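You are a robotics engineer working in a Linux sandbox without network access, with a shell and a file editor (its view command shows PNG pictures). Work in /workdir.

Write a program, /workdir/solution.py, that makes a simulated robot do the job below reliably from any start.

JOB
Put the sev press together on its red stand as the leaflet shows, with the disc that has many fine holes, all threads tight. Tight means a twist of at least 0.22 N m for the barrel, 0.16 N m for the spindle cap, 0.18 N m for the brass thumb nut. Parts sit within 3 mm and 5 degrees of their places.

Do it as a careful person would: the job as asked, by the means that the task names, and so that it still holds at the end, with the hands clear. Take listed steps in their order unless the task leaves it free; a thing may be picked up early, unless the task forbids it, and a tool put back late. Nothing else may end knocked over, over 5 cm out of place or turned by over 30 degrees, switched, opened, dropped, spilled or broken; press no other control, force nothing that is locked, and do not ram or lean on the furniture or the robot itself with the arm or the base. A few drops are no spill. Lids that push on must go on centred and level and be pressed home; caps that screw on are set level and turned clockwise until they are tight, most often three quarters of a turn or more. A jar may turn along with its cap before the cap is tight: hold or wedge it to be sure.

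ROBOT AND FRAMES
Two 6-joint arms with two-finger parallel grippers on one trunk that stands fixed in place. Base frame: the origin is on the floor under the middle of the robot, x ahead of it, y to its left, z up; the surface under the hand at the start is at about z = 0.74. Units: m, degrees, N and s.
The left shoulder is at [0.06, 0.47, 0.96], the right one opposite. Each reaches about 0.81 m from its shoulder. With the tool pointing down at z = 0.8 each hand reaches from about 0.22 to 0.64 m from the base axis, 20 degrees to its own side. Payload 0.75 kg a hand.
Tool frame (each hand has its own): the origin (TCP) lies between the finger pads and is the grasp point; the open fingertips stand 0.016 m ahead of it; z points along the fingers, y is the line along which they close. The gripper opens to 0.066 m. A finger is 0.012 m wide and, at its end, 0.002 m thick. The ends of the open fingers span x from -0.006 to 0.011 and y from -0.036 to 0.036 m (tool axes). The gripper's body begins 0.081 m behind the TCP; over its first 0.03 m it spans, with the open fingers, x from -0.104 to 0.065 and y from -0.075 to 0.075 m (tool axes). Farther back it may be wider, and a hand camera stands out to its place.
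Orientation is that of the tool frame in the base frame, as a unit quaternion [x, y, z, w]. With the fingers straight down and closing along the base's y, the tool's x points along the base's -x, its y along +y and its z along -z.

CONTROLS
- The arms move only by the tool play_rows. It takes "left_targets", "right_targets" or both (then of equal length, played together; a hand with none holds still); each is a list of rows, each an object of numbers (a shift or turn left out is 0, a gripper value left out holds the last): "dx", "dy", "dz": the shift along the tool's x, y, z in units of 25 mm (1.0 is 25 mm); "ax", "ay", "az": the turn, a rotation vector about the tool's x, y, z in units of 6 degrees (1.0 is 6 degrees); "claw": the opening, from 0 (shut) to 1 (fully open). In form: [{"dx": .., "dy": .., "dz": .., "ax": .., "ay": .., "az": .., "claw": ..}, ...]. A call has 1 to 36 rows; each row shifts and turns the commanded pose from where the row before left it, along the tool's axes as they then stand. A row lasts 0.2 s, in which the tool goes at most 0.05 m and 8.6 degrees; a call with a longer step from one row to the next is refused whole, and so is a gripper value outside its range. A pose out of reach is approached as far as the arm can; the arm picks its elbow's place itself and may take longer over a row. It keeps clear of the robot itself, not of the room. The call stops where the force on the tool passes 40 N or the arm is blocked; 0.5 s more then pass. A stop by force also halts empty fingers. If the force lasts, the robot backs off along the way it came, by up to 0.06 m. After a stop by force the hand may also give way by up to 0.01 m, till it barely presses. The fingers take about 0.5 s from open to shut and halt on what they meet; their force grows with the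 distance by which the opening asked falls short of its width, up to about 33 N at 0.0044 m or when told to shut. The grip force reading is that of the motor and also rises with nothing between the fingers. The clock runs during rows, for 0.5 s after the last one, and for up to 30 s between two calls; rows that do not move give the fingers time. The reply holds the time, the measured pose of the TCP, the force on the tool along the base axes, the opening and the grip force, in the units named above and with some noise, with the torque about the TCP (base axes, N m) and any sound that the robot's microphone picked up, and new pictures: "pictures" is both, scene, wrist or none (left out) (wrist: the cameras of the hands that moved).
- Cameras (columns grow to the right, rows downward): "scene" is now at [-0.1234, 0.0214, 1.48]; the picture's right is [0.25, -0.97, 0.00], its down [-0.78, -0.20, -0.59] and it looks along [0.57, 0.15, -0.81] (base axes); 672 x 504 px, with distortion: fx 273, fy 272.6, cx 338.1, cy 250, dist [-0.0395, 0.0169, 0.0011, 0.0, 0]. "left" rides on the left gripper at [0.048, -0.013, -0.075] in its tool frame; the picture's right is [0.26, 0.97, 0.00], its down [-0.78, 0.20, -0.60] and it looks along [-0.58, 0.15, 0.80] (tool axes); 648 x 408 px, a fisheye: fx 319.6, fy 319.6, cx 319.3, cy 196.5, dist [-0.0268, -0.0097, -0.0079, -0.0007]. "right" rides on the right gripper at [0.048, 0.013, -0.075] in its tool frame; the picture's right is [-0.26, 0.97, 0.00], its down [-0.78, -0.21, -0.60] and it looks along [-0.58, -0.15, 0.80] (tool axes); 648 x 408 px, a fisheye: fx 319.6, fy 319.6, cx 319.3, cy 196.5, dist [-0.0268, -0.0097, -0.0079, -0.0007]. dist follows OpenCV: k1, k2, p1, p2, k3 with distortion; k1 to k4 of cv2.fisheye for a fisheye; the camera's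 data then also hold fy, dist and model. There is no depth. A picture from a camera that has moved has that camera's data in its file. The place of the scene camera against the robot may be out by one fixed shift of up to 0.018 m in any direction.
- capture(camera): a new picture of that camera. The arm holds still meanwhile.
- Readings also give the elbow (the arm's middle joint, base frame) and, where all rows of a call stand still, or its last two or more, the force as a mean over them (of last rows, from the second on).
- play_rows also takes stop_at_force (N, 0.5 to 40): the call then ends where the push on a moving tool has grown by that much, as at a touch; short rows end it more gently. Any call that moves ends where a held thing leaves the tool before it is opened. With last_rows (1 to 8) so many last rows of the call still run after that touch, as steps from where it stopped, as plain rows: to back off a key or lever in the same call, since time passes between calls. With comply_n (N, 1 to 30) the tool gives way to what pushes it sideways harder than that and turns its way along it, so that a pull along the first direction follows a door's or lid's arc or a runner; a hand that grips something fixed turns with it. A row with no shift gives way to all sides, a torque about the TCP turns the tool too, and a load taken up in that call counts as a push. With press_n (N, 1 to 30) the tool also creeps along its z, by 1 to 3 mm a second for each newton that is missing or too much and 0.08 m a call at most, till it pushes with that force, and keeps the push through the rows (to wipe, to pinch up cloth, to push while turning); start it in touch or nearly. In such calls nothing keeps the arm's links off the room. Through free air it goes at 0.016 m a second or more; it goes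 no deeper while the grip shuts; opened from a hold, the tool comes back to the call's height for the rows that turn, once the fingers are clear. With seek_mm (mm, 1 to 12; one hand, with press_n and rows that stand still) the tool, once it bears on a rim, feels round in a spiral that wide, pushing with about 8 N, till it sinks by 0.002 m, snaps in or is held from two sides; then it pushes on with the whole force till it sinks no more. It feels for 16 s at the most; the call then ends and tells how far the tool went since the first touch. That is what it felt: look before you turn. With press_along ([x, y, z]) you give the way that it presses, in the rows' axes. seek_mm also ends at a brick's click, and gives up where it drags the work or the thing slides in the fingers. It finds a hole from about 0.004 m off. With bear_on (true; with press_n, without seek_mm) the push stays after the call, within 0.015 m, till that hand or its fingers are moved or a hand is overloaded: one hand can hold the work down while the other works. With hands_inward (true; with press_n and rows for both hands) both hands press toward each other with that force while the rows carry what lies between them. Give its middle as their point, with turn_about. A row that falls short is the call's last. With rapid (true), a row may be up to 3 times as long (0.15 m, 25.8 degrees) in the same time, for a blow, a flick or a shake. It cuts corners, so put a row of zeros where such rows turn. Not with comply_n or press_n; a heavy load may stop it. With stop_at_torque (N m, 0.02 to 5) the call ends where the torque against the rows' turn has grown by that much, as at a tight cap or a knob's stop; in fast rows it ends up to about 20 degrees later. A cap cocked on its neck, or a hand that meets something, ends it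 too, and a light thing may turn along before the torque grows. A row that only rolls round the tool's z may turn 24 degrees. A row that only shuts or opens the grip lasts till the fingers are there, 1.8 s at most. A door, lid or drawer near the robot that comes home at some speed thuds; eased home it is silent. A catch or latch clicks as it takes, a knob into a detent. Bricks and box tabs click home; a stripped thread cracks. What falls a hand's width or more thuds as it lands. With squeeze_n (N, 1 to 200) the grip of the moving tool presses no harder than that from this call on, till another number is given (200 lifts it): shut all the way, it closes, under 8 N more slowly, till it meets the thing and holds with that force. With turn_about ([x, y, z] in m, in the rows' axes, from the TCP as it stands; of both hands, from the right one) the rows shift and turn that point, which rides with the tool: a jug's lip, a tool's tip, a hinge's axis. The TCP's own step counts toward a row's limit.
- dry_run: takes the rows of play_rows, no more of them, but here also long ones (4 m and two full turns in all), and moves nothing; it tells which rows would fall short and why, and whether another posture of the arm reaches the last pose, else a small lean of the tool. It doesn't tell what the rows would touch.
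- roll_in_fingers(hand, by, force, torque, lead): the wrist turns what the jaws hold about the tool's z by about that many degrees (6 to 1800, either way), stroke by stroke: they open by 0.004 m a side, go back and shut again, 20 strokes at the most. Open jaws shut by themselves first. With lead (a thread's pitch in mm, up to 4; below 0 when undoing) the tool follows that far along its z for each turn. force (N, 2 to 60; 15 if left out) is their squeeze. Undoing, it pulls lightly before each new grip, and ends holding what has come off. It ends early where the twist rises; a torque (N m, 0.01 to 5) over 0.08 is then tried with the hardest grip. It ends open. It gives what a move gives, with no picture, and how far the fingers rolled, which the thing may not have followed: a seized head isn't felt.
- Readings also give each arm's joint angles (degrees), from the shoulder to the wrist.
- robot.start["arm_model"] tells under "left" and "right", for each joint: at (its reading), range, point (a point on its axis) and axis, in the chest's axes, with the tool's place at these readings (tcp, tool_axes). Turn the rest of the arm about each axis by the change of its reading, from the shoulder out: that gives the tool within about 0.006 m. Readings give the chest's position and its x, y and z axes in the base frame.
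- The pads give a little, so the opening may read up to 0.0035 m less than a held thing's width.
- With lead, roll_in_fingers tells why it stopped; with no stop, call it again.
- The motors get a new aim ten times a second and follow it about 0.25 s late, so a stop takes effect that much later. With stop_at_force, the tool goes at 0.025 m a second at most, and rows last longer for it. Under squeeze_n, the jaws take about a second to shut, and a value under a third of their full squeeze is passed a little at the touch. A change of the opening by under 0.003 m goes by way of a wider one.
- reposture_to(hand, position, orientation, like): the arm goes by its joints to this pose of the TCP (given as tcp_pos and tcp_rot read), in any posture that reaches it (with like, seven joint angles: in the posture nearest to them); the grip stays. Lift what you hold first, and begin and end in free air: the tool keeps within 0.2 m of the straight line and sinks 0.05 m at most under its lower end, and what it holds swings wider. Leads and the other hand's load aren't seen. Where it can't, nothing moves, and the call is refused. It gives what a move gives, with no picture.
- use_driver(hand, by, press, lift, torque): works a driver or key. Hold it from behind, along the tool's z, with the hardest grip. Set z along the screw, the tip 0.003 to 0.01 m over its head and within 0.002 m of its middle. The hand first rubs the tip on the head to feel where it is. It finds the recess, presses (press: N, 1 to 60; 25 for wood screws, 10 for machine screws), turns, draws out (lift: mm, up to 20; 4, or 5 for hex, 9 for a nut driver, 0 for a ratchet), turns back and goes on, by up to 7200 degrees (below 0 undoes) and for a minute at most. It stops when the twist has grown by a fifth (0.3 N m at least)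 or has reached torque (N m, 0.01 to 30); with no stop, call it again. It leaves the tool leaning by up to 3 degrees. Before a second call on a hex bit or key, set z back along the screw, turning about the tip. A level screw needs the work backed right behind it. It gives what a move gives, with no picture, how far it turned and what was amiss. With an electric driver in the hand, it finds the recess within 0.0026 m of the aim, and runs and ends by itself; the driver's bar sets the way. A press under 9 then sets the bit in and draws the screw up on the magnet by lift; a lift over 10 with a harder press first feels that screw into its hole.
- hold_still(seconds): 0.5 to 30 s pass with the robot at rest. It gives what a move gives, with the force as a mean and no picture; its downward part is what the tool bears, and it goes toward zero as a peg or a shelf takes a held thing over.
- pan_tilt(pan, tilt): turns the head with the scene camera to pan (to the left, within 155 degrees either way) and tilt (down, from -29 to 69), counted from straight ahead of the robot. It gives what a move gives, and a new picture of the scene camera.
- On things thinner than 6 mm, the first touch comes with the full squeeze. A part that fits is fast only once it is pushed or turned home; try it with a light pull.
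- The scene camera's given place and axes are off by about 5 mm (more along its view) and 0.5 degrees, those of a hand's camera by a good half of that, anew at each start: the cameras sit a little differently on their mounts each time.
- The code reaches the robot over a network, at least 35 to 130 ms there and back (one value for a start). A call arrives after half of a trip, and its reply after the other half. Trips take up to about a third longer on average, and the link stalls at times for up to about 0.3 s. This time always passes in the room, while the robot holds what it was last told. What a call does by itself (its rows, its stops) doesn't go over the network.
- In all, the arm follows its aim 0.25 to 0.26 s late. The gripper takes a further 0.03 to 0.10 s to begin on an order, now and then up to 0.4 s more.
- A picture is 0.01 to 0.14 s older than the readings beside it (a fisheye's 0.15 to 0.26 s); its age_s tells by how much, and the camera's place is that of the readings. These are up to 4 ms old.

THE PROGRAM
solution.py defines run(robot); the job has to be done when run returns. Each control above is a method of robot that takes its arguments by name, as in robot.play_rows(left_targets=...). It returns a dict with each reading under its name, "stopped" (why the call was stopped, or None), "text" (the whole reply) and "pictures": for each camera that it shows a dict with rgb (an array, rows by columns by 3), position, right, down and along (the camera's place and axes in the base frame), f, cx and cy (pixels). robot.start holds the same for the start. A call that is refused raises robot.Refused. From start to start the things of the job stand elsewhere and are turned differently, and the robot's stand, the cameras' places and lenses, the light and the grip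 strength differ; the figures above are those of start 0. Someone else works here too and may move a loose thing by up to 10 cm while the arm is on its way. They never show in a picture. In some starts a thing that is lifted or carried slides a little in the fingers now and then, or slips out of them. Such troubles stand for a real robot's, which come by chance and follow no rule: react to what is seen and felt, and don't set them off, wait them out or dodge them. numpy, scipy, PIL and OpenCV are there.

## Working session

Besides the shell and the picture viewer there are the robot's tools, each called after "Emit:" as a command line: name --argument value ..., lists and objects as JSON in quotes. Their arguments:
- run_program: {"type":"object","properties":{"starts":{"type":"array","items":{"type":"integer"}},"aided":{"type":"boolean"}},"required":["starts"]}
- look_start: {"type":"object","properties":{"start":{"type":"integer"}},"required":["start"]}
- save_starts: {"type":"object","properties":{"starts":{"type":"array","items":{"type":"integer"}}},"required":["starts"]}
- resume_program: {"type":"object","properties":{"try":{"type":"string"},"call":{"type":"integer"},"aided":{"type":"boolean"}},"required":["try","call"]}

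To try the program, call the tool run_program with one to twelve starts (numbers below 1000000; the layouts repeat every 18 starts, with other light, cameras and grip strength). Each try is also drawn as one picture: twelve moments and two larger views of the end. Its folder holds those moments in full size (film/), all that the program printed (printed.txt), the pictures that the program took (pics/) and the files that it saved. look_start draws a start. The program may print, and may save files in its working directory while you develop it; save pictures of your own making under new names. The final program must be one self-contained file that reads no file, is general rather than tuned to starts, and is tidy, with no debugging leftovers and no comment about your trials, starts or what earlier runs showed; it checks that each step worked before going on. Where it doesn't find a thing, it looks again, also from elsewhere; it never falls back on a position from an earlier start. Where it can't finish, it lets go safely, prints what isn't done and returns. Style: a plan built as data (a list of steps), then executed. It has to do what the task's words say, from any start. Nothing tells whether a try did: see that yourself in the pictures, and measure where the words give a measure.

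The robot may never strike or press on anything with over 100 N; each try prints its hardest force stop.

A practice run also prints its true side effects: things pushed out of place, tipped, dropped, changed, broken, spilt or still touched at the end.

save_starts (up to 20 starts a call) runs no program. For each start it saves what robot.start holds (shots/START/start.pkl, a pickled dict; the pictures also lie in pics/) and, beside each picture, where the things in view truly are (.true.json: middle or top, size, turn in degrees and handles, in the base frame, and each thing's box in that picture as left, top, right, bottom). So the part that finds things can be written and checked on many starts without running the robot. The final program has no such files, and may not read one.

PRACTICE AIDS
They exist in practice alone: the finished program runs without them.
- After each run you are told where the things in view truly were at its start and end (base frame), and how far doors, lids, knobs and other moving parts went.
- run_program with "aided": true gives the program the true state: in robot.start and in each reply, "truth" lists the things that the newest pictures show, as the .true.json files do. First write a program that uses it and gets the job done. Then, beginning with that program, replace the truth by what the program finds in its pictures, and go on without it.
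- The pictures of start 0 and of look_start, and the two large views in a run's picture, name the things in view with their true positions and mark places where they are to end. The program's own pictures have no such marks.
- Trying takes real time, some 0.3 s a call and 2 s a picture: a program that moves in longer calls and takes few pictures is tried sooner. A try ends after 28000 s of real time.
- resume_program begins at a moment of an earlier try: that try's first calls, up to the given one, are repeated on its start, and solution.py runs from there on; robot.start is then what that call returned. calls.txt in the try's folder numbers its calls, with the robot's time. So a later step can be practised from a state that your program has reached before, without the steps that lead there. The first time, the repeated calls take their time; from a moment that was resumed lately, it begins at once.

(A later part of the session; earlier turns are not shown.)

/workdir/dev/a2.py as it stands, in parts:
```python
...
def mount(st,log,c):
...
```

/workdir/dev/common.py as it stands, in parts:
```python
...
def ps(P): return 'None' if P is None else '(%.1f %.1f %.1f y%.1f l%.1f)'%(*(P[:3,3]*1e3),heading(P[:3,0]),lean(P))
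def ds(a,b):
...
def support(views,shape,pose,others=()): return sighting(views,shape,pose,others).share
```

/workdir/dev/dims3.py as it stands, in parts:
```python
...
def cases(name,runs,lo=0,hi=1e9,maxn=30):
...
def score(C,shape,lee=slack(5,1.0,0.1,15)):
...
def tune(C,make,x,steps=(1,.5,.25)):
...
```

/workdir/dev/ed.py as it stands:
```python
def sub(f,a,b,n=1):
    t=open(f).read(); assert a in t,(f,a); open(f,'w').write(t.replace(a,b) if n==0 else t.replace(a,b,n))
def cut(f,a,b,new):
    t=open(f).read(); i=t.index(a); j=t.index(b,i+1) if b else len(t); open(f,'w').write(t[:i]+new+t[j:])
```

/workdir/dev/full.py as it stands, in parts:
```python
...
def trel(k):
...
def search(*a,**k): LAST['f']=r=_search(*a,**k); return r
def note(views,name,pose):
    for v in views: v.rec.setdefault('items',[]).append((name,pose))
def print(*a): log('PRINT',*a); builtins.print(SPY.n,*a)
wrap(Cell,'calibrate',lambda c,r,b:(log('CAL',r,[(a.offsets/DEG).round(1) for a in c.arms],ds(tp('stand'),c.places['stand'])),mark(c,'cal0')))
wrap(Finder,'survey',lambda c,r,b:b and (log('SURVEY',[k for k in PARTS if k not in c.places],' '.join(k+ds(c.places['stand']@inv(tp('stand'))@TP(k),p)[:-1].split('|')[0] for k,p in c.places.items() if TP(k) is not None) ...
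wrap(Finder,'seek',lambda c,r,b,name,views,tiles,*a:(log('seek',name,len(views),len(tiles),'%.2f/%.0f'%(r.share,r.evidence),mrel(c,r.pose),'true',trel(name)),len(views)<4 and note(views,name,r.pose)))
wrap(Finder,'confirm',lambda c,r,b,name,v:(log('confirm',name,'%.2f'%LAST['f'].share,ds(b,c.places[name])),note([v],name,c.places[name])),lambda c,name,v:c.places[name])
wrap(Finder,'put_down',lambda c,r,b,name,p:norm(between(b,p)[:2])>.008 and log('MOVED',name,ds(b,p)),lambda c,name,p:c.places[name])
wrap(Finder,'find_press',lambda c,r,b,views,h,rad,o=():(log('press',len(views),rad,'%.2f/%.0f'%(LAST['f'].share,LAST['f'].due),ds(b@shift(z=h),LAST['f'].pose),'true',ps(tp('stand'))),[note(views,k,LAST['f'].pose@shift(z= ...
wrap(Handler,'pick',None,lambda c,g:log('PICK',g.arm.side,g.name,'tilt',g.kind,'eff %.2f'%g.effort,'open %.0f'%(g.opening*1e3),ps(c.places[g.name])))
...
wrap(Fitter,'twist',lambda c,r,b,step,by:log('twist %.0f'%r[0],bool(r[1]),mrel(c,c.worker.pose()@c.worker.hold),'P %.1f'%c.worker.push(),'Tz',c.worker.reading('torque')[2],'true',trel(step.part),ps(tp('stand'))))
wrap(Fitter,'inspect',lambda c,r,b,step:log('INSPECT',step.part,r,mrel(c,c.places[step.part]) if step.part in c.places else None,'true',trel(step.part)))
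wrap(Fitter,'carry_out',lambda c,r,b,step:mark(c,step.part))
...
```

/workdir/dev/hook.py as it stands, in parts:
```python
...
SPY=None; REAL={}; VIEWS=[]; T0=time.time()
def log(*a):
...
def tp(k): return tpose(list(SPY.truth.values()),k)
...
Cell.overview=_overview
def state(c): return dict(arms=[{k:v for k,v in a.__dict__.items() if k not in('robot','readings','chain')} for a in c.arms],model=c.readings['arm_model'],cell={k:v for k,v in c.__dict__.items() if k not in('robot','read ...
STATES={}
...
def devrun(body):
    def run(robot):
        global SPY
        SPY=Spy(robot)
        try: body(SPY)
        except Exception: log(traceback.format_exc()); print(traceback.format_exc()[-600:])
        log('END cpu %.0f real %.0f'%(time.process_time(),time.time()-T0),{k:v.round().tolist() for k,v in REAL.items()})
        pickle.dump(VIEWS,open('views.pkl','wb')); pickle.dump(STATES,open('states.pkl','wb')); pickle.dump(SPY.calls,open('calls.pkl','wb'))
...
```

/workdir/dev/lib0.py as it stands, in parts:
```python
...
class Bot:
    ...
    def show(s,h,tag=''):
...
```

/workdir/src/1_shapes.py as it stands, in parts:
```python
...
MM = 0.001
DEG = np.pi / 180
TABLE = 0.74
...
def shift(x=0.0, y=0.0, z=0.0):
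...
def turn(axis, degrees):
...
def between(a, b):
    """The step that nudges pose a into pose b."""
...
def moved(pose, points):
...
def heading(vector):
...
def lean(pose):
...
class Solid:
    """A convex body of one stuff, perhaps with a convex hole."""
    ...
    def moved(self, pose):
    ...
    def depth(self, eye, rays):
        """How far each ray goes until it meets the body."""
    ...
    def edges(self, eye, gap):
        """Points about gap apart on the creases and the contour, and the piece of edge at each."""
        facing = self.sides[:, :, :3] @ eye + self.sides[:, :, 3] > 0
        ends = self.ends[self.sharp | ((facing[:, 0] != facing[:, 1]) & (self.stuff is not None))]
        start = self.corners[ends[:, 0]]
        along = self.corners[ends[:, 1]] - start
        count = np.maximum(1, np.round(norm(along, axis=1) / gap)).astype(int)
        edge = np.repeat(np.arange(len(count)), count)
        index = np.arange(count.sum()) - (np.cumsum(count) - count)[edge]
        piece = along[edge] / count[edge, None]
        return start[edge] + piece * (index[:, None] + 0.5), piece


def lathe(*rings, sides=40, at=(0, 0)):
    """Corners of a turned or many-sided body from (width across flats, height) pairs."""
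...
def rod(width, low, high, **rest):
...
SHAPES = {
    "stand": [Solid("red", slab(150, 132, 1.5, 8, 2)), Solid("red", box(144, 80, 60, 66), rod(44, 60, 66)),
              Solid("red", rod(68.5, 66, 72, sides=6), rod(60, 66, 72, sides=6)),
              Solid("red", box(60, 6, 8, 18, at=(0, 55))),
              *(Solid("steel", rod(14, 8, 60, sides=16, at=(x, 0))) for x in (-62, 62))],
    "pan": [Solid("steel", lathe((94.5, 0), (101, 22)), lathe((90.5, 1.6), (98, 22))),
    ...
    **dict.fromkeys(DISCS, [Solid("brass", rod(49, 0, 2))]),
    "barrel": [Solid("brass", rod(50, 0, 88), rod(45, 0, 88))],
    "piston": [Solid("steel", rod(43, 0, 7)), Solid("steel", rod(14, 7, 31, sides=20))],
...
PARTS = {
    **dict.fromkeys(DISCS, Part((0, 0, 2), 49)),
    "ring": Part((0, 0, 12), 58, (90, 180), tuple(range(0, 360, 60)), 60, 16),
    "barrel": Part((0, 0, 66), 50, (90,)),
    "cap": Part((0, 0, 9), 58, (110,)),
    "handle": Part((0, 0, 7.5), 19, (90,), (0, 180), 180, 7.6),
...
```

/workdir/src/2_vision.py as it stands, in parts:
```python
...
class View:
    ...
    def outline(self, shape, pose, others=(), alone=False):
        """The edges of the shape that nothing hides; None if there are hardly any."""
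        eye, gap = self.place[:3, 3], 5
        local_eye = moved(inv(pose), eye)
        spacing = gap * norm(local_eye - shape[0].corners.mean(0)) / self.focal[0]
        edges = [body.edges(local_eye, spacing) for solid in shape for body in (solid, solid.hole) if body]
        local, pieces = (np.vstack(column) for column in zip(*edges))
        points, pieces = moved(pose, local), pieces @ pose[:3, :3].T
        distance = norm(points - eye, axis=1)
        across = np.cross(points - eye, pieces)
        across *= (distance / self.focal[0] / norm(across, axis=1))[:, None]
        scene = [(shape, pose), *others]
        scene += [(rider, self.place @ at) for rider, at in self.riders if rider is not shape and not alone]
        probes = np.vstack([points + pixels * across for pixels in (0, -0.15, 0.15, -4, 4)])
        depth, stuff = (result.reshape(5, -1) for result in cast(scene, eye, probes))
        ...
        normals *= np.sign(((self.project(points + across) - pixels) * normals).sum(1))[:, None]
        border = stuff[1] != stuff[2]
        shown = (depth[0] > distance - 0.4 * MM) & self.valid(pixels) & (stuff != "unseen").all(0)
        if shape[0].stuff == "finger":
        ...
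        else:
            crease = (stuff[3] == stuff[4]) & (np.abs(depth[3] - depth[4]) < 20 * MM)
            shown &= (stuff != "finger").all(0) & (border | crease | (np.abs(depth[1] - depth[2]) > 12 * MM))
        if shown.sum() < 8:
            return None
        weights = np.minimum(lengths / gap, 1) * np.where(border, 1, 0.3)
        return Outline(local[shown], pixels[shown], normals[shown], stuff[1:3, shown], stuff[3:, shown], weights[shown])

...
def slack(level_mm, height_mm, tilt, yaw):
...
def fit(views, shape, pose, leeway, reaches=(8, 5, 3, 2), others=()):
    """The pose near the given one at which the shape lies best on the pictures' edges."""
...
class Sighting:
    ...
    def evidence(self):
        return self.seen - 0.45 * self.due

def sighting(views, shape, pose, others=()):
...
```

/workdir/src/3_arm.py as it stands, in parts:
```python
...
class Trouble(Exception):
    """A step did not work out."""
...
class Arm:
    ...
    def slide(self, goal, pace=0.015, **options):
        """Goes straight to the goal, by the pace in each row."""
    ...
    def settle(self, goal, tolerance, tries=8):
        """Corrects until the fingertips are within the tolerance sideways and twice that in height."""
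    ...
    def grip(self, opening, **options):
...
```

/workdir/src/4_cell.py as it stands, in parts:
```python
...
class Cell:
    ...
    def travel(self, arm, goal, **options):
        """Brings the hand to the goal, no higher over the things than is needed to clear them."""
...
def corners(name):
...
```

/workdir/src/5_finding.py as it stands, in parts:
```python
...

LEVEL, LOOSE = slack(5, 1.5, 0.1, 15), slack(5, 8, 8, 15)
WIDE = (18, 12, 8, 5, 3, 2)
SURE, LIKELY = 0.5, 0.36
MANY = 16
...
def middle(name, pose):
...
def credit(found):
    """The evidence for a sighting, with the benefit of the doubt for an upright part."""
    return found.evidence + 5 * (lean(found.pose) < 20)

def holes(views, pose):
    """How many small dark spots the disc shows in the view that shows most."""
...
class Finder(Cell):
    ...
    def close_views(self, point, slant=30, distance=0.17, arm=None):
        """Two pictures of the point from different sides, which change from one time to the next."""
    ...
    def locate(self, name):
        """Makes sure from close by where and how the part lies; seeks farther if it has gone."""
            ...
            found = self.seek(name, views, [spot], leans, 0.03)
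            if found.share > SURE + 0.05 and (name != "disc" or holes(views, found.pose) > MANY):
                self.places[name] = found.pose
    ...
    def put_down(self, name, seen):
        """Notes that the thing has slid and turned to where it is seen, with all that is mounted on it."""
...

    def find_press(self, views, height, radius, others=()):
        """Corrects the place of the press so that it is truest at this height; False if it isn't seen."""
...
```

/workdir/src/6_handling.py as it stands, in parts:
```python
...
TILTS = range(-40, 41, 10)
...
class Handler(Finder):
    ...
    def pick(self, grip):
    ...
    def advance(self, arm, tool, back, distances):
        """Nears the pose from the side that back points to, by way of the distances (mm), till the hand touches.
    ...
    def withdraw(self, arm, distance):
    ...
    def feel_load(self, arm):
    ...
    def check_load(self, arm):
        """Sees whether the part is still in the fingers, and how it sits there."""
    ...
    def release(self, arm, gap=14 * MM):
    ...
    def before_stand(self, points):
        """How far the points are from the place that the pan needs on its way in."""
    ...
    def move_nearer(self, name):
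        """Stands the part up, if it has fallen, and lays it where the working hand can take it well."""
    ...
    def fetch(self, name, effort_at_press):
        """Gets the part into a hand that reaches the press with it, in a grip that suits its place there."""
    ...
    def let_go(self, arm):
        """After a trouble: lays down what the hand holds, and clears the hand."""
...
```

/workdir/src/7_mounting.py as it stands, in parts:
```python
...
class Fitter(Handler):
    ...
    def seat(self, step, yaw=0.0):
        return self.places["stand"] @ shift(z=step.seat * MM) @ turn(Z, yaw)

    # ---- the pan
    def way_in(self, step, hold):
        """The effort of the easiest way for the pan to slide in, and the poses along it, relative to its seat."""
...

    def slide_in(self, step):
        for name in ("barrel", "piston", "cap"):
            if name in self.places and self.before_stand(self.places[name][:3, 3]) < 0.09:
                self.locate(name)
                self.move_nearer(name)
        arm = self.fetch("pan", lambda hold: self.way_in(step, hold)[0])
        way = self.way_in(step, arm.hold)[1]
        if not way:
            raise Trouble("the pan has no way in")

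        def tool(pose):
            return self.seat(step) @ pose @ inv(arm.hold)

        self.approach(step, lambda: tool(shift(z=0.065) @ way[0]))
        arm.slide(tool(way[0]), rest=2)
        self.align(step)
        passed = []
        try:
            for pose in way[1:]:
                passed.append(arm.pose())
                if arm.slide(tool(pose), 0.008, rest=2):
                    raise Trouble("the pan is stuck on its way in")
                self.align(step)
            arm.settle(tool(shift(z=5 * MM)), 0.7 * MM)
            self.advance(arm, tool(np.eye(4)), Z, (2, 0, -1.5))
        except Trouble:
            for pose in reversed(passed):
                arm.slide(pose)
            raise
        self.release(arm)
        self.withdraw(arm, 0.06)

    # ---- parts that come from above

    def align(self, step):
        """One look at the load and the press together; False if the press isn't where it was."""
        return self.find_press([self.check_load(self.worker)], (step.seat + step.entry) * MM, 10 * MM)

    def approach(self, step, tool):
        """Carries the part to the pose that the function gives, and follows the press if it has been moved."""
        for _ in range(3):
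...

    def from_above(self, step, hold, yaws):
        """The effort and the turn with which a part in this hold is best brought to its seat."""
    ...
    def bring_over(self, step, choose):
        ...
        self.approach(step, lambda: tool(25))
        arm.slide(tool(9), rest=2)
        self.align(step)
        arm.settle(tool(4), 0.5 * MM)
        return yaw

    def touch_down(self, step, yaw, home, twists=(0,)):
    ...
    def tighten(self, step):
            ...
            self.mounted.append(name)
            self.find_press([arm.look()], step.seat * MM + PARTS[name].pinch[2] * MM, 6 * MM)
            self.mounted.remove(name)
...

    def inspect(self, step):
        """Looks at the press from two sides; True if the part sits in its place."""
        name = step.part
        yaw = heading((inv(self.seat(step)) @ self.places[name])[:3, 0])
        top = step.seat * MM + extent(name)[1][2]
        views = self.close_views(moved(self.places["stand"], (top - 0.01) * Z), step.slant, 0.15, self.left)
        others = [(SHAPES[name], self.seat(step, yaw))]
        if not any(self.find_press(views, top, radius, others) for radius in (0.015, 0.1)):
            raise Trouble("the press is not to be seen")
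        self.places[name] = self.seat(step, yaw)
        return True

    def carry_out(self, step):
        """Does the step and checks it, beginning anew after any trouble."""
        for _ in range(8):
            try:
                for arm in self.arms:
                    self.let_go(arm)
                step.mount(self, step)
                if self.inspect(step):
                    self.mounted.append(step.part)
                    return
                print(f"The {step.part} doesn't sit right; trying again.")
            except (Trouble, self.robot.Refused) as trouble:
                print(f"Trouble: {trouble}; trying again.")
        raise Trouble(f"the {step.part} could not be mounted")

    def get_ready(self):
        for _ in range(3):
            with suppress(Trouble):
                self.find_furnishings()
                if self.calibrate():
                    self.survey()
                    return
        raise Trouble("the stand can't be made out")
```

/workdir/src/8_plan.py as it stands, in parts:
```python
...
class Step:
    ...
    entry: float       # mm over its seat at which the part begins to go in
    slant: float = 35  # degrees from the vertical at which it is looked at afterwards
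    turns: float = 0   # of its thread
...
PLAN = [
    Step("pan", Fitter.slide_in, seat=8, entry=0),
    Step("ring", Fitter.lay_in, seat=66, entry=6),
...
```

View /tmp/s.png

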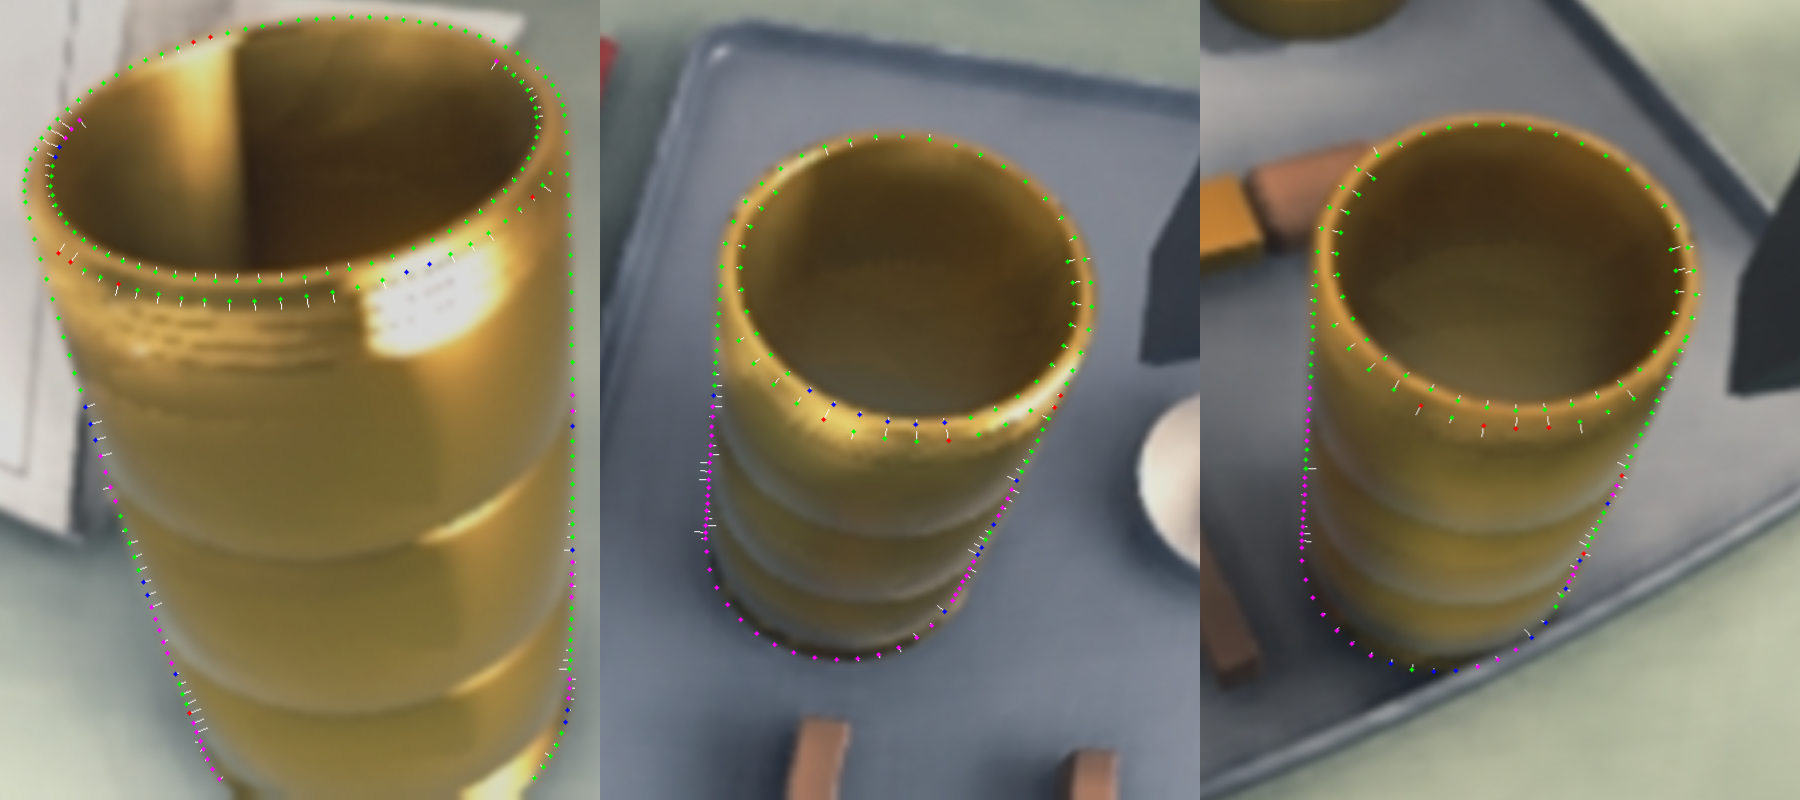

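```bash
cd /workdir && export OPENBLAS_NUM_THREADS=1 && python3 - <<'E'
exec(open('dev/ed.py').read())
f='src/1_shapes.py'
sub(f,'''and the contour, and the piece of edge at each."""''','''and the contour, the piece of edge at each, and whether it is a crease."""''')
sub(f,'''        ends = self.ends[self.sharp | ((facing[:, 0] != facing[:, 1]) & (self.stuff is not None))]
''','''        shown = self.sharp | ((facing[:, 0] != facing[:, 1]) & (self.stuff is not None))
        ends = self.ends[shown]
''')
sub(f,"(index[:, None] + 0.5), piece\n","(index[:, None] + 0.5), piece, self.sharp[shown][edge]\n")
f='src/2_vision.py'
sub(f,"local, pieces = (np.vstack(column)","local, pieces, sharp = (np.concatenate(column)")
sub(f,'''        weights = np.minimum(lengths / gap, 1) * np.where(border, 1, 0.3)
''','''        mirrors = ~sharp & (stuff[1:3] == "brass").any(0)  # a polished flank takes the colour of what is behind it
        weights = np.minimum(lengths / gap, 1) * np.where(border & ~mirrors, 1, np.where(ledge & ~mirrors, 0.6, 0.3))
''')
sub(f,"        border = stuff[1] != stuff[2]\n","        border, ledge = stuff[1] != stuff[2], np.abs(depth[1] - depth[2]) > 12 * MM\n")
sub(f,"(border | crease | (np.abs(depth[1] - depth[2]) > 12 * MM))","(border | crease | ledge)")
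E
cat > /tmp/t.py <<'E'
exec(open('/workdir/dev/dims3.py').read())
C=cases('barrel',['013_start23','013_start34'],0,305); print(len(C))
tune(C,lambda D,d,H:[Solid("brass", rod(D, 0, H), rod(d, 0, H))],dict(D=49.5,d=44.5,H=88),(.5,))
tune(C,lambda D,d,T,h:[Solid("brass", lathe((D, 0),(D,h),(T,88)), rod(d, 0, 88))],dict(D=49.5,d=44.5,T=47.5,h=86),(.5,.25))
for k in ('ring','disc','pan'):
    print(k,np.sort(score(cases(k,['013_start23','013_start34']),SHAPES[k])).round(2))
E
python3 /tmp/t.py;  awk '$1>61 && $1<212' runs/013_start34/log.txt | grep -v 'HOOK\|confirm' | cut -c1-150
```

```text
26
start 0.538
0.552 {'D': 49.0, 'd': 44.5, 'H': 88}
[0.38 0.45 0.46 0.46 0.47 0.5  0.5  0.5  0.51 0.51 0.51 0.51 0.52 0.52 0.54 0.55 0.58 0.58 0.61 0.62 0.62 0.62 0.66 0.69 0.73 0.73]
start 0.533
0.543 {'D': 49.0, 'd': 45.5, 'T': 47.5, 'h': 86}
0.546 {'D': 49.0, 'd': 45.5, 'T': 47.75, 'h': 86.25}
[0.41 0.42 0.44 0.46 0.46 0.47 0.48 0.49 0.49 0.51 0.52 0.53 0.53 0.54 0.54 0.54 0.54 0.55 0.55 0.57 0.64 0.66 0.69 0.71 0.72 0.75]
ring [0.46 0.47 0.47 0.49 0.55 0.59 0.62 0.62 0.63 0.65 0.66 0.67 0.67 0.67 0.67 0.67 0.68 0.69 0.69 0.7  0.71 0.74 0.76 0.77 0.78 0.79 0.8  0.82]
disc [0.72 0.73 0.82 0.86 0.87 0.88 0.89 0.89 0.91 0.92 0.93 0.94 0.94 0.95]
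pan [0.   0.07 0.1  0.22 0.22 0.23 0.4  0.41 0.56 0.61 0.61 0.65 0.65 0.66 0.66 0.67 0.67 0.67 0.68 0.68 0.71 0.71 0.72 0.73 0.73 0.74 0.74 0.74 0.75 0.76 0.77 0.77 0.79 0.79 0.8  0.8  0.84 0.88]
67 210s seek pan 2 1 0.75/81 (-309.3 -139.8 4.8 y136.8 l0.0) true (-307.3 -142.6 4.0 y137.0 t0)
67 210s PICK left pan tilt (0, 0) eff 0.13 open 32 (401.4 561.7 744.5 y17.6 l0.0)
76 222s advance left 1.0 [0.4 0.2 1.0 | 0.1 -0.2 0.1] P 6.0 
79 225s inhand pan [-0.7 -0.2 0.1 | 0.0 0.0 -0.4] 0.77 (-309.7 -138.9 32.9 y138.3 l0.2) true (-308.4 -142.6 32.0 y138.0 t1) w 0.0172
81 233s inhand pan [1.4 -0.1 -1.8 | -0.1 0.1 -0.1] 0.82 (-2.8 -108.6 85.0 y-0.1 l0.7) true (0.2 -106.9 81.0 y0.0 t1) w 0.0172
81 233s press 1 0.01 0.81/26 [2.7 1.0 -0.0 | -0.0 0.0 0.7] true (376.0 222.0 740.0 y-120.0 l0.0)
83 235s inhand pan [-0.4 -0.0 0.3 | 0.0 -0.0 0.1] 0.67 (-2.8 -103.1 20.5 y-0.3 l0.7) true (-1.6 -99.8 16.0 y0.0 t1) w 0.0172
83 235s MOVED stand [7.1 6.9 7.3 | -0.1 -0.2 0.6]
83 235s press 1 0.01 0.63/87 [7.1 6.9 -0.7 | -0.1 -0.2 0.6] true (376.0 222.0 740.0 y-120.0 l0.0)
85 238s inhand pan [0.2 0.0 0.0 | 0.0 0.0 -0.0] 0.72 (-1.4 -83.8 20.9 y0.3 l0.2) true (-9.5 -77.4 18.0 y2.0 t0) w 0.0172
85 238s press 1 0.01 0.53/94 [-1.6 0.2 -0.7 | -0.0 -0.1 -1.6] true (376.0 222.0 740.0 y-120.0 l0.0)
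87 240s inhand pan [0.0 -0.1 -0.1 | 0.0 0.0 0.0] 0.71 (0.2 -60.8 19.9 y0.2 l0.1) true (-9.6 -55.9 17.0 y0.0 t0) w 0.0172
87 240s MOVED stand [-6.1 -8.0 8.6 | -0.0 -0.0 1.7]
87 240s press 1 0.01 0.71/70 [-6.1 -8.0 0.6 | -0.0 -0.0 1.7] true (376.0 222.0 740.0 y-120.0 l0.0)
89 242s inhand pan [0.0 0.1 -0.0 | -0.0 -0.0 -0.1] 0.58 (-0.1 -31.0 19.4 y-0.3 l0.3) true (0.4 -28.0 16.0 y1.0 t0) w 0.0172
89 242s press 1 0.01 0.69/113 [-1.0 0.4 0.7 | -0.1 -0.3 -1.4] true (376.0 222.0 740.0 y-120.0 l0.0)
91 245s inhand pan [-0.0 -0.2 0.1 | 0.0 0.0 0.1] 0.60 (-0.4 -4.8 19.0 y0.2 l0.2) true (-1.1 -2.6 16.0 y0.0 t0) w 0.0172
91 245s press 1 0.01 0.76/165 [0.1 -0.8 1.0 | -0.3 -0.1 -1.0] true (376.0 222.0 740.0 y-120.0 l0.0)
94 248s advance left 2.4 [0.9 -0.4 2.4 | 0.2 0.5 0.2] P 12.0 (0.2 3.8 7.0 y-1.0 t0)
101 262s press 2 0.015 0.85/478 [-1.5 0.2 0.3 | -0.5 0.1 0.8] true (376.0 222.0 740.0 y-120.0 l0.0)
101 262s INSPECT pan True (0.0 -0.0 8.0 y0.2 l0.0) true (0.2 3.8 8.0 y-1.0 t0)
107 275s seek ring 2 1 0.67/49 (149.8 270.5 2.2 y120.3 l0.0) true (146.8 271.8 0.0 y-60.0 t0)
107 275s PICK right ring tilt (30, 0) eff 0.99 open 66 (535.8 -39.0 741.9 y1.1 l0.0)
119 304s advance left 3.9 [0.3 0.7 4.7 | -0.1 -0.7 -0.0] P 9.4 
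125 309s inhand ring [-0.2 -2.1 -0.2 | 0.0 -0.0 -0.1] 0.71 (152.1 271.5 15.9 y119.5 l1.2) true (151.2 272.1 15.0 y-61.0 t1) w 0.0576
125 309s LAY right ring (255.0 150.0 740.0 y91.1 l0.0)
128 325s inhand ring [-0.2 0.0 0.1 | -0.0 -0.0 -0.1] 0.76 (127.6 -66.4 19.0 y-149.9 l1.3) true (128.0 -65.8 16.0 y30.0 t2) w 0.0576
133 330s advance left 1.9 [0.7 1.1 1.9 | 0.5 -0.1 0.1] P 3.8 (121.4 -66.2 0.0 y30.0 t0)
141 353s seek ring 2 1 0.77/76 (120.6 -67.4 1.1 y150.2 l0.0) true (121.4 -66.2 0.0 y30.0 t0)
141 353s PICK left ring tilt (0, 0) eff 0.01 open 66 (255.0 151.1 740.8 y31.0 l0.0)
151 366s advance left 0.9 [-0.0 -0.3 0.9 | -0.2 0.1 -0.1] P 5.6 
154 369s inhand ring [0.1 0.0 -0.0 | 0.0 -0.0 0.1] 0.66 (118.8 -69.8 27.6 y150.1 l0.7) true (120.1 -68.1 25.0 y30.0 t1) w 0.0576
156 374s inhand ring [0.0 0.1 -0.1 | 0.0 -0.0 -0.1] 0.66 (1.2 -0.2 96.8 y120.4 l0.6) true (1.7 1.0 95.0 y0.0 t1) w 0.0576
156 374s press 1 0.01 0.81/155 [-0.4 0.9 1.3 | -0.0 0.1 0.1] true (376.0 222.0 740.0 y-120.0 l0.0)
158 376s inhand ring [-0.0 0.0 0.0 | 0.0 -0.0 -0.0] 0.68 (-0.1 0.5 82.2 y119.9 l0.3) true (0.0 0.0 80.0 y0.0 t0) w 0.0576
158 376s press 1 0.01 0.76/172 [0.2 -0.2 1.1 | -0.1 0.1 0.0] true (376.0 222.0 740.0 y-120.0 l0.0)
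168 385s advance left 0.9 [0.7 -0.4 0.9 | 0.1 -0.2 -0.1] P 19.3 (0.4 1.4 66.0 y0.0 t0)
175 397s press 2 0.015 0.63/377 [0.1 -0.2 0.3 | -0.4 0.0 -0.1] true (376.0 221.0 740.0 y-120.0 l0.0)
175 397s INSPECT ring True (0.0 0.0 66.0 y119.9 l0.0) true (-0.5 0.9 66.0 y0.0 t0)
181 413s seek disc 2 1 0.89/38 (-185.7 -178.8 17.6 y118.0 l0.0) true (-184.9 -181.8 18.0 y47.0 t0)
181 413s PICK left disc tilt (0, 0) eff 0.00 open 63 (306.9 473.3 757.3 y-1.1 l0.0)
189 423s advance left 1.3 [0.2 0.2 1.3 | -0.0 0.3 0.2] P 7.4 
192 426s inhand disc [-0.5 0.1 0.2 | 0.0 0.0 0.0] 0.96 (-185.7 -180.0 47.1 y118.7 l0.5) true (-184.4 -182.7 46.0 y47.0 t1) w 0.0478
194 431s inhand disc [-0.1 -0.0 0.1 | 0.0 0.0 -0.5] 0.78 (-1.2 0.8 109.5 y80.8 l0.5) true (-2.2 -0.1 108.0 y9.0 t0) w 0.0478
194 431s press 1 0.01 0.75/178 [0.2 -0.3 0.9 | -0.1 0.1 0.0] true (376.0 221.0 740.0 y-120.0 l0.0)
196 433s inhand disc [0.1 0.0 -0.1 | -0.0 0.0 -0.1] 0.71 (-2.4 -1.2 92.8 y79.9 l0.4) true (-2.6 -1.5 91.0 y8.0 t1) w 0.0478
196 433s press 1 0.01 0.69/207 [-0.2 0.3 1.1 | -0.1 0.1 -0.0] true (376.0 221.0 740.0 y-120.0 l0.0)
203 440s advance left 13.7 [0.0 -0.2 13.7 | -0.0 -0.2 0.0] P 3.2 (-1.4 0.4 82.0 y8.0 t0)
210 452s press 2 0.015 0.64/505 [-0.4 -0.8 0.6 | 0.2 -0.1 -0.1] true (376.0 221.0 740.0 y-120.0 l0.0)
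210 452s INSPECT disc True (-0.0 -0.0 70.0 y80.0 l0.0) true (1.0 -1.7 70.0 y11.0 t0)
```

```bash
cd /workdir && export OPENBLAS_NUM_THREADS=1 && W=560 SC=1.3 COLS=3 python3 dev/show.py 013_start34:81,83,87,91,98-101
```

```text
(no output)
```

View /tmp/s.png

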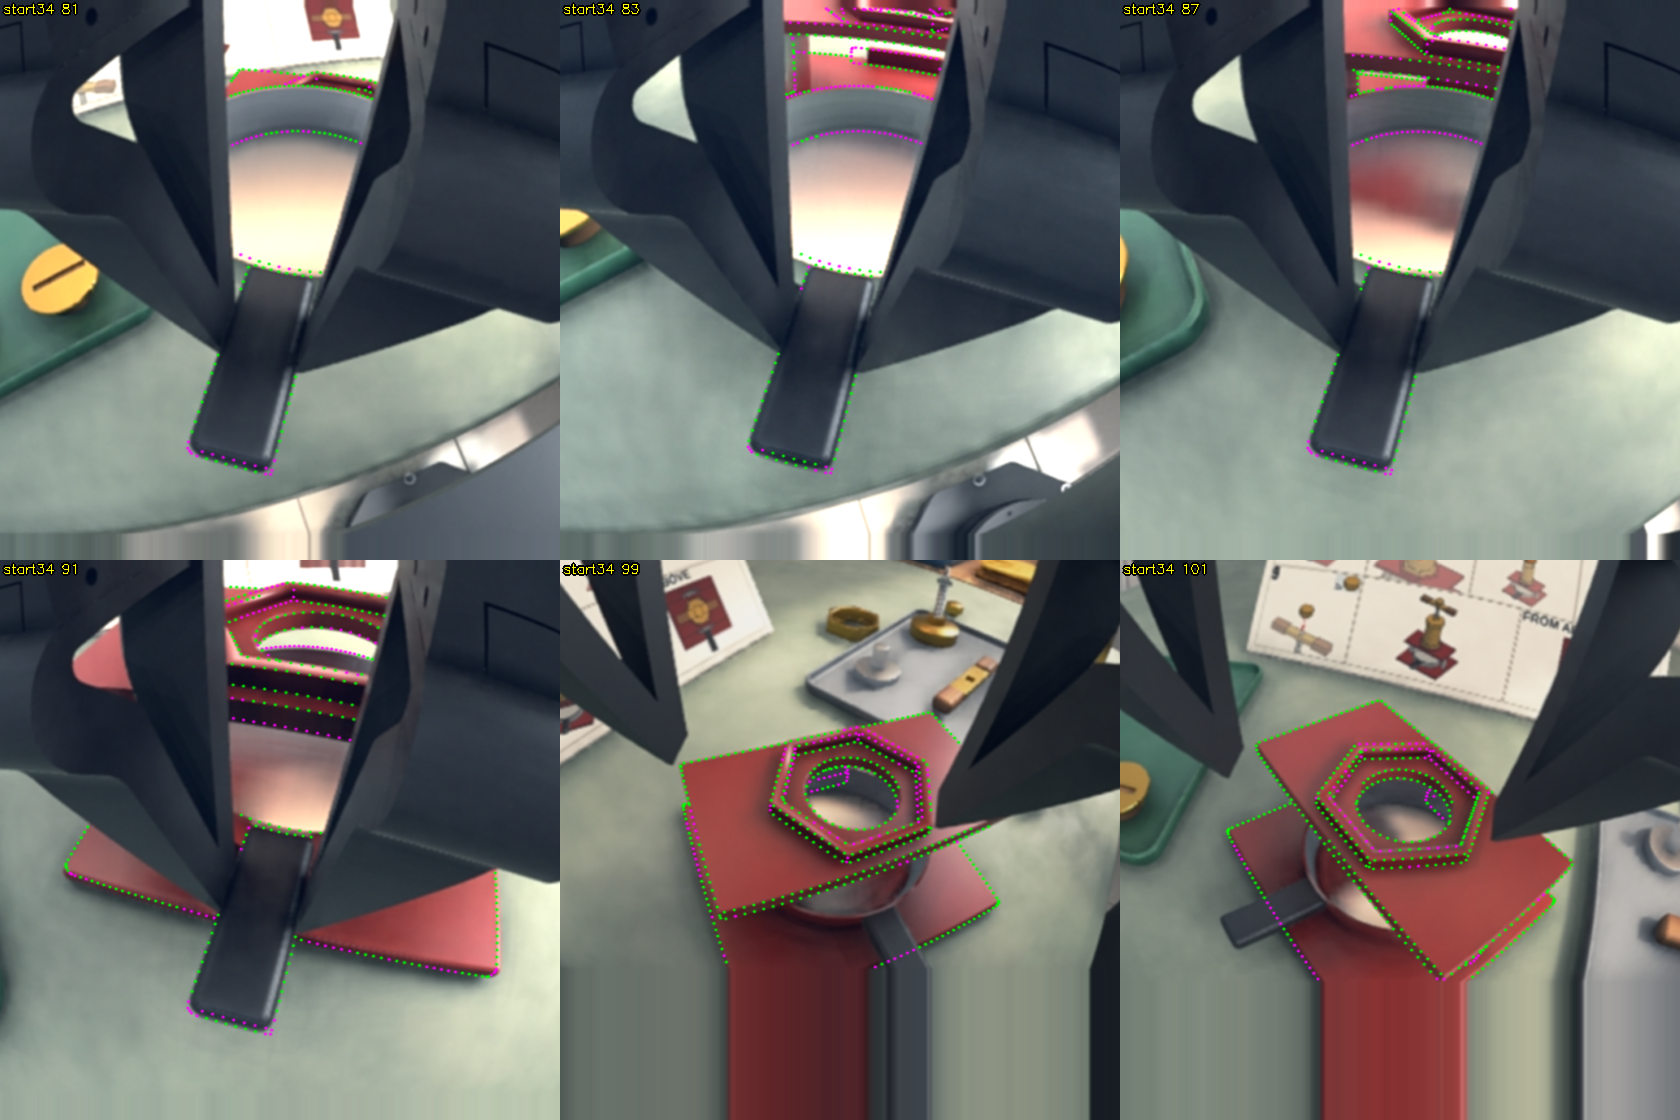

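```bash
cd /workdir && export OPENBLAS_NUM_THREADS=1 && python3 - <<'E'
exec(open('dev/ed.py').read())
sub('src/1_shapes.py','rod(50, 0, 88), rod(45, 0, 88)','rod(49.3, 0, 88), rod(44.5, 0, 88)')
sub('src/2_vision.py','self.seen - 0.45 * self.due','self.seen - 0.4 * self.due')
f='src/5_finding.py'
sub(f,"found.evidence + 5 * (lean(found.pose) < 20)","found.evidence + 5 * (lean(found.pose) < 20) - 100 * (found.share < 0.3)")
sub(f,'''            if found.share > SURE + 0.05 and (name != "disc" or holes(views, found.pose) > MANY):''',
'''            enough = LIKELY if norm((middle(name, found.pose) - spot)[:2]) < 6 * MM else SURE
            if found.share > enough + 0.05 and (name != "disc" or holes(views, found.pose) > MANY):''')
sub(f,"LEVEL, LOOSE = slack(5, 1.5, 0.1, 15), slack(5, 8, 8, 15)","FIRM, LEVEL, LOOSE = slack(0.5, 0.3, 0.05, 0.2), slack(5, 1.5, 0.1, 15), slack(5, 8, 8, 15)")
cut(f,'    def find_press(',None,'''    def press(self, origin):
        """The shape of the stand with all that is mounted on it, about this origin."""
        return [solid.moved(inv(origin) @ self.places[name]) for name in ["stand", *self.mounted]
                if name not in ("disc", "piston") for solid in SHAPES[name]]

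    def find_press(self, views, height, others=(), widely=True):
        """Corrects the place of the press so that it is truest at this height; returns how far it was off."""
        centre = self.places["stand"] @ shift(z=height)
        shape = self.press(centre)
        found = sighting(views, shape, fit(views, shape, centre, FIRM, others=others), others)
        searches = [(12 * MM, [0]), (0.11, range(-32, 33, 8))] if widely else []
        for radius, yaws in searches:
            if found.share < 0.7:
                poses = [centre @ turn(Z, yaw) for yaw in yaws]
                rival = search(views, shape, poses, radius, radius / 22, slack(5, 0.5, 0.05, 5), others=others)
                if rival.share > max(SURE, found.share + 0.1) and rival.evidence > max(found.evidence, 0) + 20:
                    found = rival
        if found.share > LIKELY:
            self.put_down("stand", found.pose)
        elif widely and found.due > 40:
            raise Trouble("the press is no longer where it was")
        return norm(between(centre, self.places["stand"])[:2])

    def locate_press(self):
        """Looks at the press from two sides with an empty hand."""
        height = max(moved(self.places[name], corners(name))[:, 2].max() for name in ["stand", *self.mounted]) - TABLE
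        self.find_press(self.close_views(moved(self.places["stand"], height / 2 * Z), 35, 0.25, self.left), height)
''')
f='src/7_mounting.py'
sub(f,'''shift(z=step.seat * MM) @ turn(Z, yaw)
''','''shift(0, step.back * MM, step.seat * MM) @ turn(Z, yaw)

    def offset(self, step):
        """The pose of the step's part relative to its seat."""
        return inv(self.seat(step)) @ self.places.get(step.part, np.eye(4))
''')
cut(f,'    def slide_in(','    # ---- parts that come','''    def slide_in(self, step):
        if norm(self.offset(step)[:3, 3]) < 0.02:
            self.take_again("pan")
        else:
            self.carry_in(step)
        arm = self.worker
        arm.settle(self.seat(step) @ shift(z=6 * MM) @ inv(arm.hold), 0.6 * MM)
        self.advance(arm, self.seat(step) @ inv(arm.hold), Z, (3, 1, -0.5))
        self.feel_load(arm)
        self.release(arm)
        self.withdraw(arm, 0.06)

    def take_again(self, name):
        """Takes a part that lies almost in its place, and lifts it just clear."""
        grips = sorted((grip for arm in self.arms for grip in self.grips(arm, name, TILTS)), key=lambda grip: grip.effort)
        if not grips:
            raise Trouble(f"no hand gets at the {name}")
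        self.worker = grips[0].arm
        self.pick(grips[0], 6 * MM)

    def carry_in(self, step):
        for name in ("barrel", "piston", "cap"):
            if name in self.places and self.before_stand(self.places[name][:3, 3]) < 0.09:
                self.locate(name)
                self.move_nearer(name)
        arm = self.fetch("pan", lambda hold: self.way_in(step, hold)[0])
        way = self.way_in(step, arm.hold)[1]
        if not way:
            raise Trouble("the pan has no way in")

        def tool(pose):
            return self.seat(step) @ pose @ inv(arm.hold)

        self.approach(step, lambda: tool(shift(z=0.065) @ way[0]))
        passed = []
        try:
            for pose in way:
                passed.append(arm.pose())
                if arm.slide(tool(pose), 0.008, rest=2):
                    raise Trouble("the pan is stuck on its way in")
                if self.align(step, widely=pose is way[0]) > 8 * MM:
                    raise Trouble("the stand has been moved")
        except Trouble:
            for pose in reversed(passed):
                arm.slide(pose)
            raise

''')
cut(f,'    def align(','    def from_above(','''    def align(self, step, widely=True):
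        """One look at the load and the press together; returns how far the press was off."""
        return self.find_press([self.check_load(self.worker)], (step.seat + step.entry) * MM, widely=widely)

    def approach(self, step, tool):
        """Carries the part to the pose that the function gives, and follows the press if it has been moved."""
        for _ in range(3):
            self.travel(self.worker, tool(), rest=2)
            if self.align(step) < 8 * MM:
                return
        raise Trouble("the press doesn't stay in its place")

''')
sub(f,'''        arm.slide(tool(9), rest=2)
        self.align(step)
''','''        arm.slide(tool(9), rest=2)
        if self.align(step) > 4 * MM:
            arm.slide(tool(9), rest=2)
            self.align(step)
''')
sub(f,"step.seat * MM + PARTS[name].pinch[2] * MM, 6 * MM)","(step.seat + PARTS[name].pinch[2]) * MM, widely=False)")
cut(f,'    def inspect(','    def get_ready(','''    def inspect(self, step):
        """Looks at the press from two sides and measures the part against it; True if it sits in its place."""
        name, shape = step.part, SHAPES[step.part]
        yaw = heading(self.offset(step)[:3, 0])
        target = moved(self.seat(step, yaw), np.array(PARTS[name].pinch) * MM)
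        views = self.close_views(target, step.slant, 0.19, self.left)
        self.find_press(views, target[2] - TABLE, [(shape, self.seat(step, yaw))])
        seat = self.seat(step, yaw)
        press = self.press(seat)
        for view in views:
            view.place = seat @ inv(fit([view], press, seat, slack(1, 1, 0.3, 0.3), others=[(shape, seat)])) @ view.place
        seated, loose = (sighting(views, shape, fit(views, shape, seat, *how, [(press, seat)]), [(press, seat)])
                         for how in ((LEVEL, WIDE[3:]), (LOOSE, WIDE)))
        found = loose if loose.share > seated.share + 0.1 else seated
        self.places[name] = found.pose if found.share > LIKELY else seat
        error = between(self.seat(step, 0 if name == "pan" else heading(self.offset(step)[:3, 0])), found.pose)
        return found.share > LIKELY and norm(error[:3]) < step.play * MM and norm(error[3:]) < 3.5 * DEG

    def carry_out(self, step):
        """Does the step and checks it, beginning anew after any trouble."""
        for attempt in range(8):
            try:
                for arm in self.arms if attempt else []:
                    self.let_go(arm)
                if attempt or not self.mounted:
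                    self.locate_press()
                step.mount(self, step)
                if self.inspect(step):
                    self.mounted.append(step.part)
                    return
                print(f"The {step.part} doesn't sit right; trying again.")
            except (Trouble, self.robot.Refused) as trouble:
                print(f"Trouble: {trouble}; trying again.")
        raise Trouble(f"the {step.part} could not be mounted")

''')
f='src/8_plan.py'
sub(f,'''    slant: float''','''    back: float = 0    # mm from the middle of the stand toward its back stop
    play: float = 2.7  # mm by which it may be seen off its seat
    slant: float''')
sub(f,"seat=8, entry=0)","seat=8, entry=0, back=1.6, play=1.3)")
sub('dev/hook.py',"'left','right','views')","'left','right','worker','swerves')")
sub('dev/full.py',"def print(*a): log('PRINT',*a); builtins.print(SPY.n,*a)","""NP={}
def print(*a):
    log('PRINT',*a); builtins.print(SPY.n,*a); NP[a]=NP.get(a,0)+1
    if NP[a]>=3 or sum(NP.values())>8: raise KeyError('dev stop')""")
sub('dev/full.py',"views,h,rad,o=():(log('press',len(views),rad,'%.2f/%.0f'%(LAST['f'].share,LAST['f'].due),ds(b@shift(z=h),LAST['f'].pose),'true',ps(tp('stand'))),[note(views,k,LAST['f'].pose@shift(z=-h)@inv(c.places['stand'])@c.places[k])",
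"views,h,o=(),widely=0:(log('press',len(views),(lambda s:'%.2f/%.0f %s'%(s.share,s.due,ds(b,c.places['stand'])))(sighting(views,S:=c.press(c.places['stand']),P:=fit(views,S,c.places['stand'],FIRM,(3,2),o),o)),'true',ps(tp('stand'))),[note(views,k,P@inv(c.places['stand'])@c.places[k])")
sub('dev/full.py',"log('INSPECT',step.part,r,","(note(LAST['v'],step.part,c.places[step.part]),log('INSPECT',step.part,r,'%.2f'%support(LAST['v'],SHAPES[step.part],c.places[step.part],[(c.press(np.eye(4)),np.eye(4))]),")
sub('dev/full.py',"else None,'true',trel(step.part)))","else None,'true',trel(step.part))))\nwrap(Finder,'close_views',lambda c,r,*a,**k:LAST.update(v=r))")
sub('dev/hook.py',"print(traceback.format_exc()[-600:])","builtins.print(traceback.format_exc()[-300:])")
E
python3 build.py full
```

```text
(no output)
```

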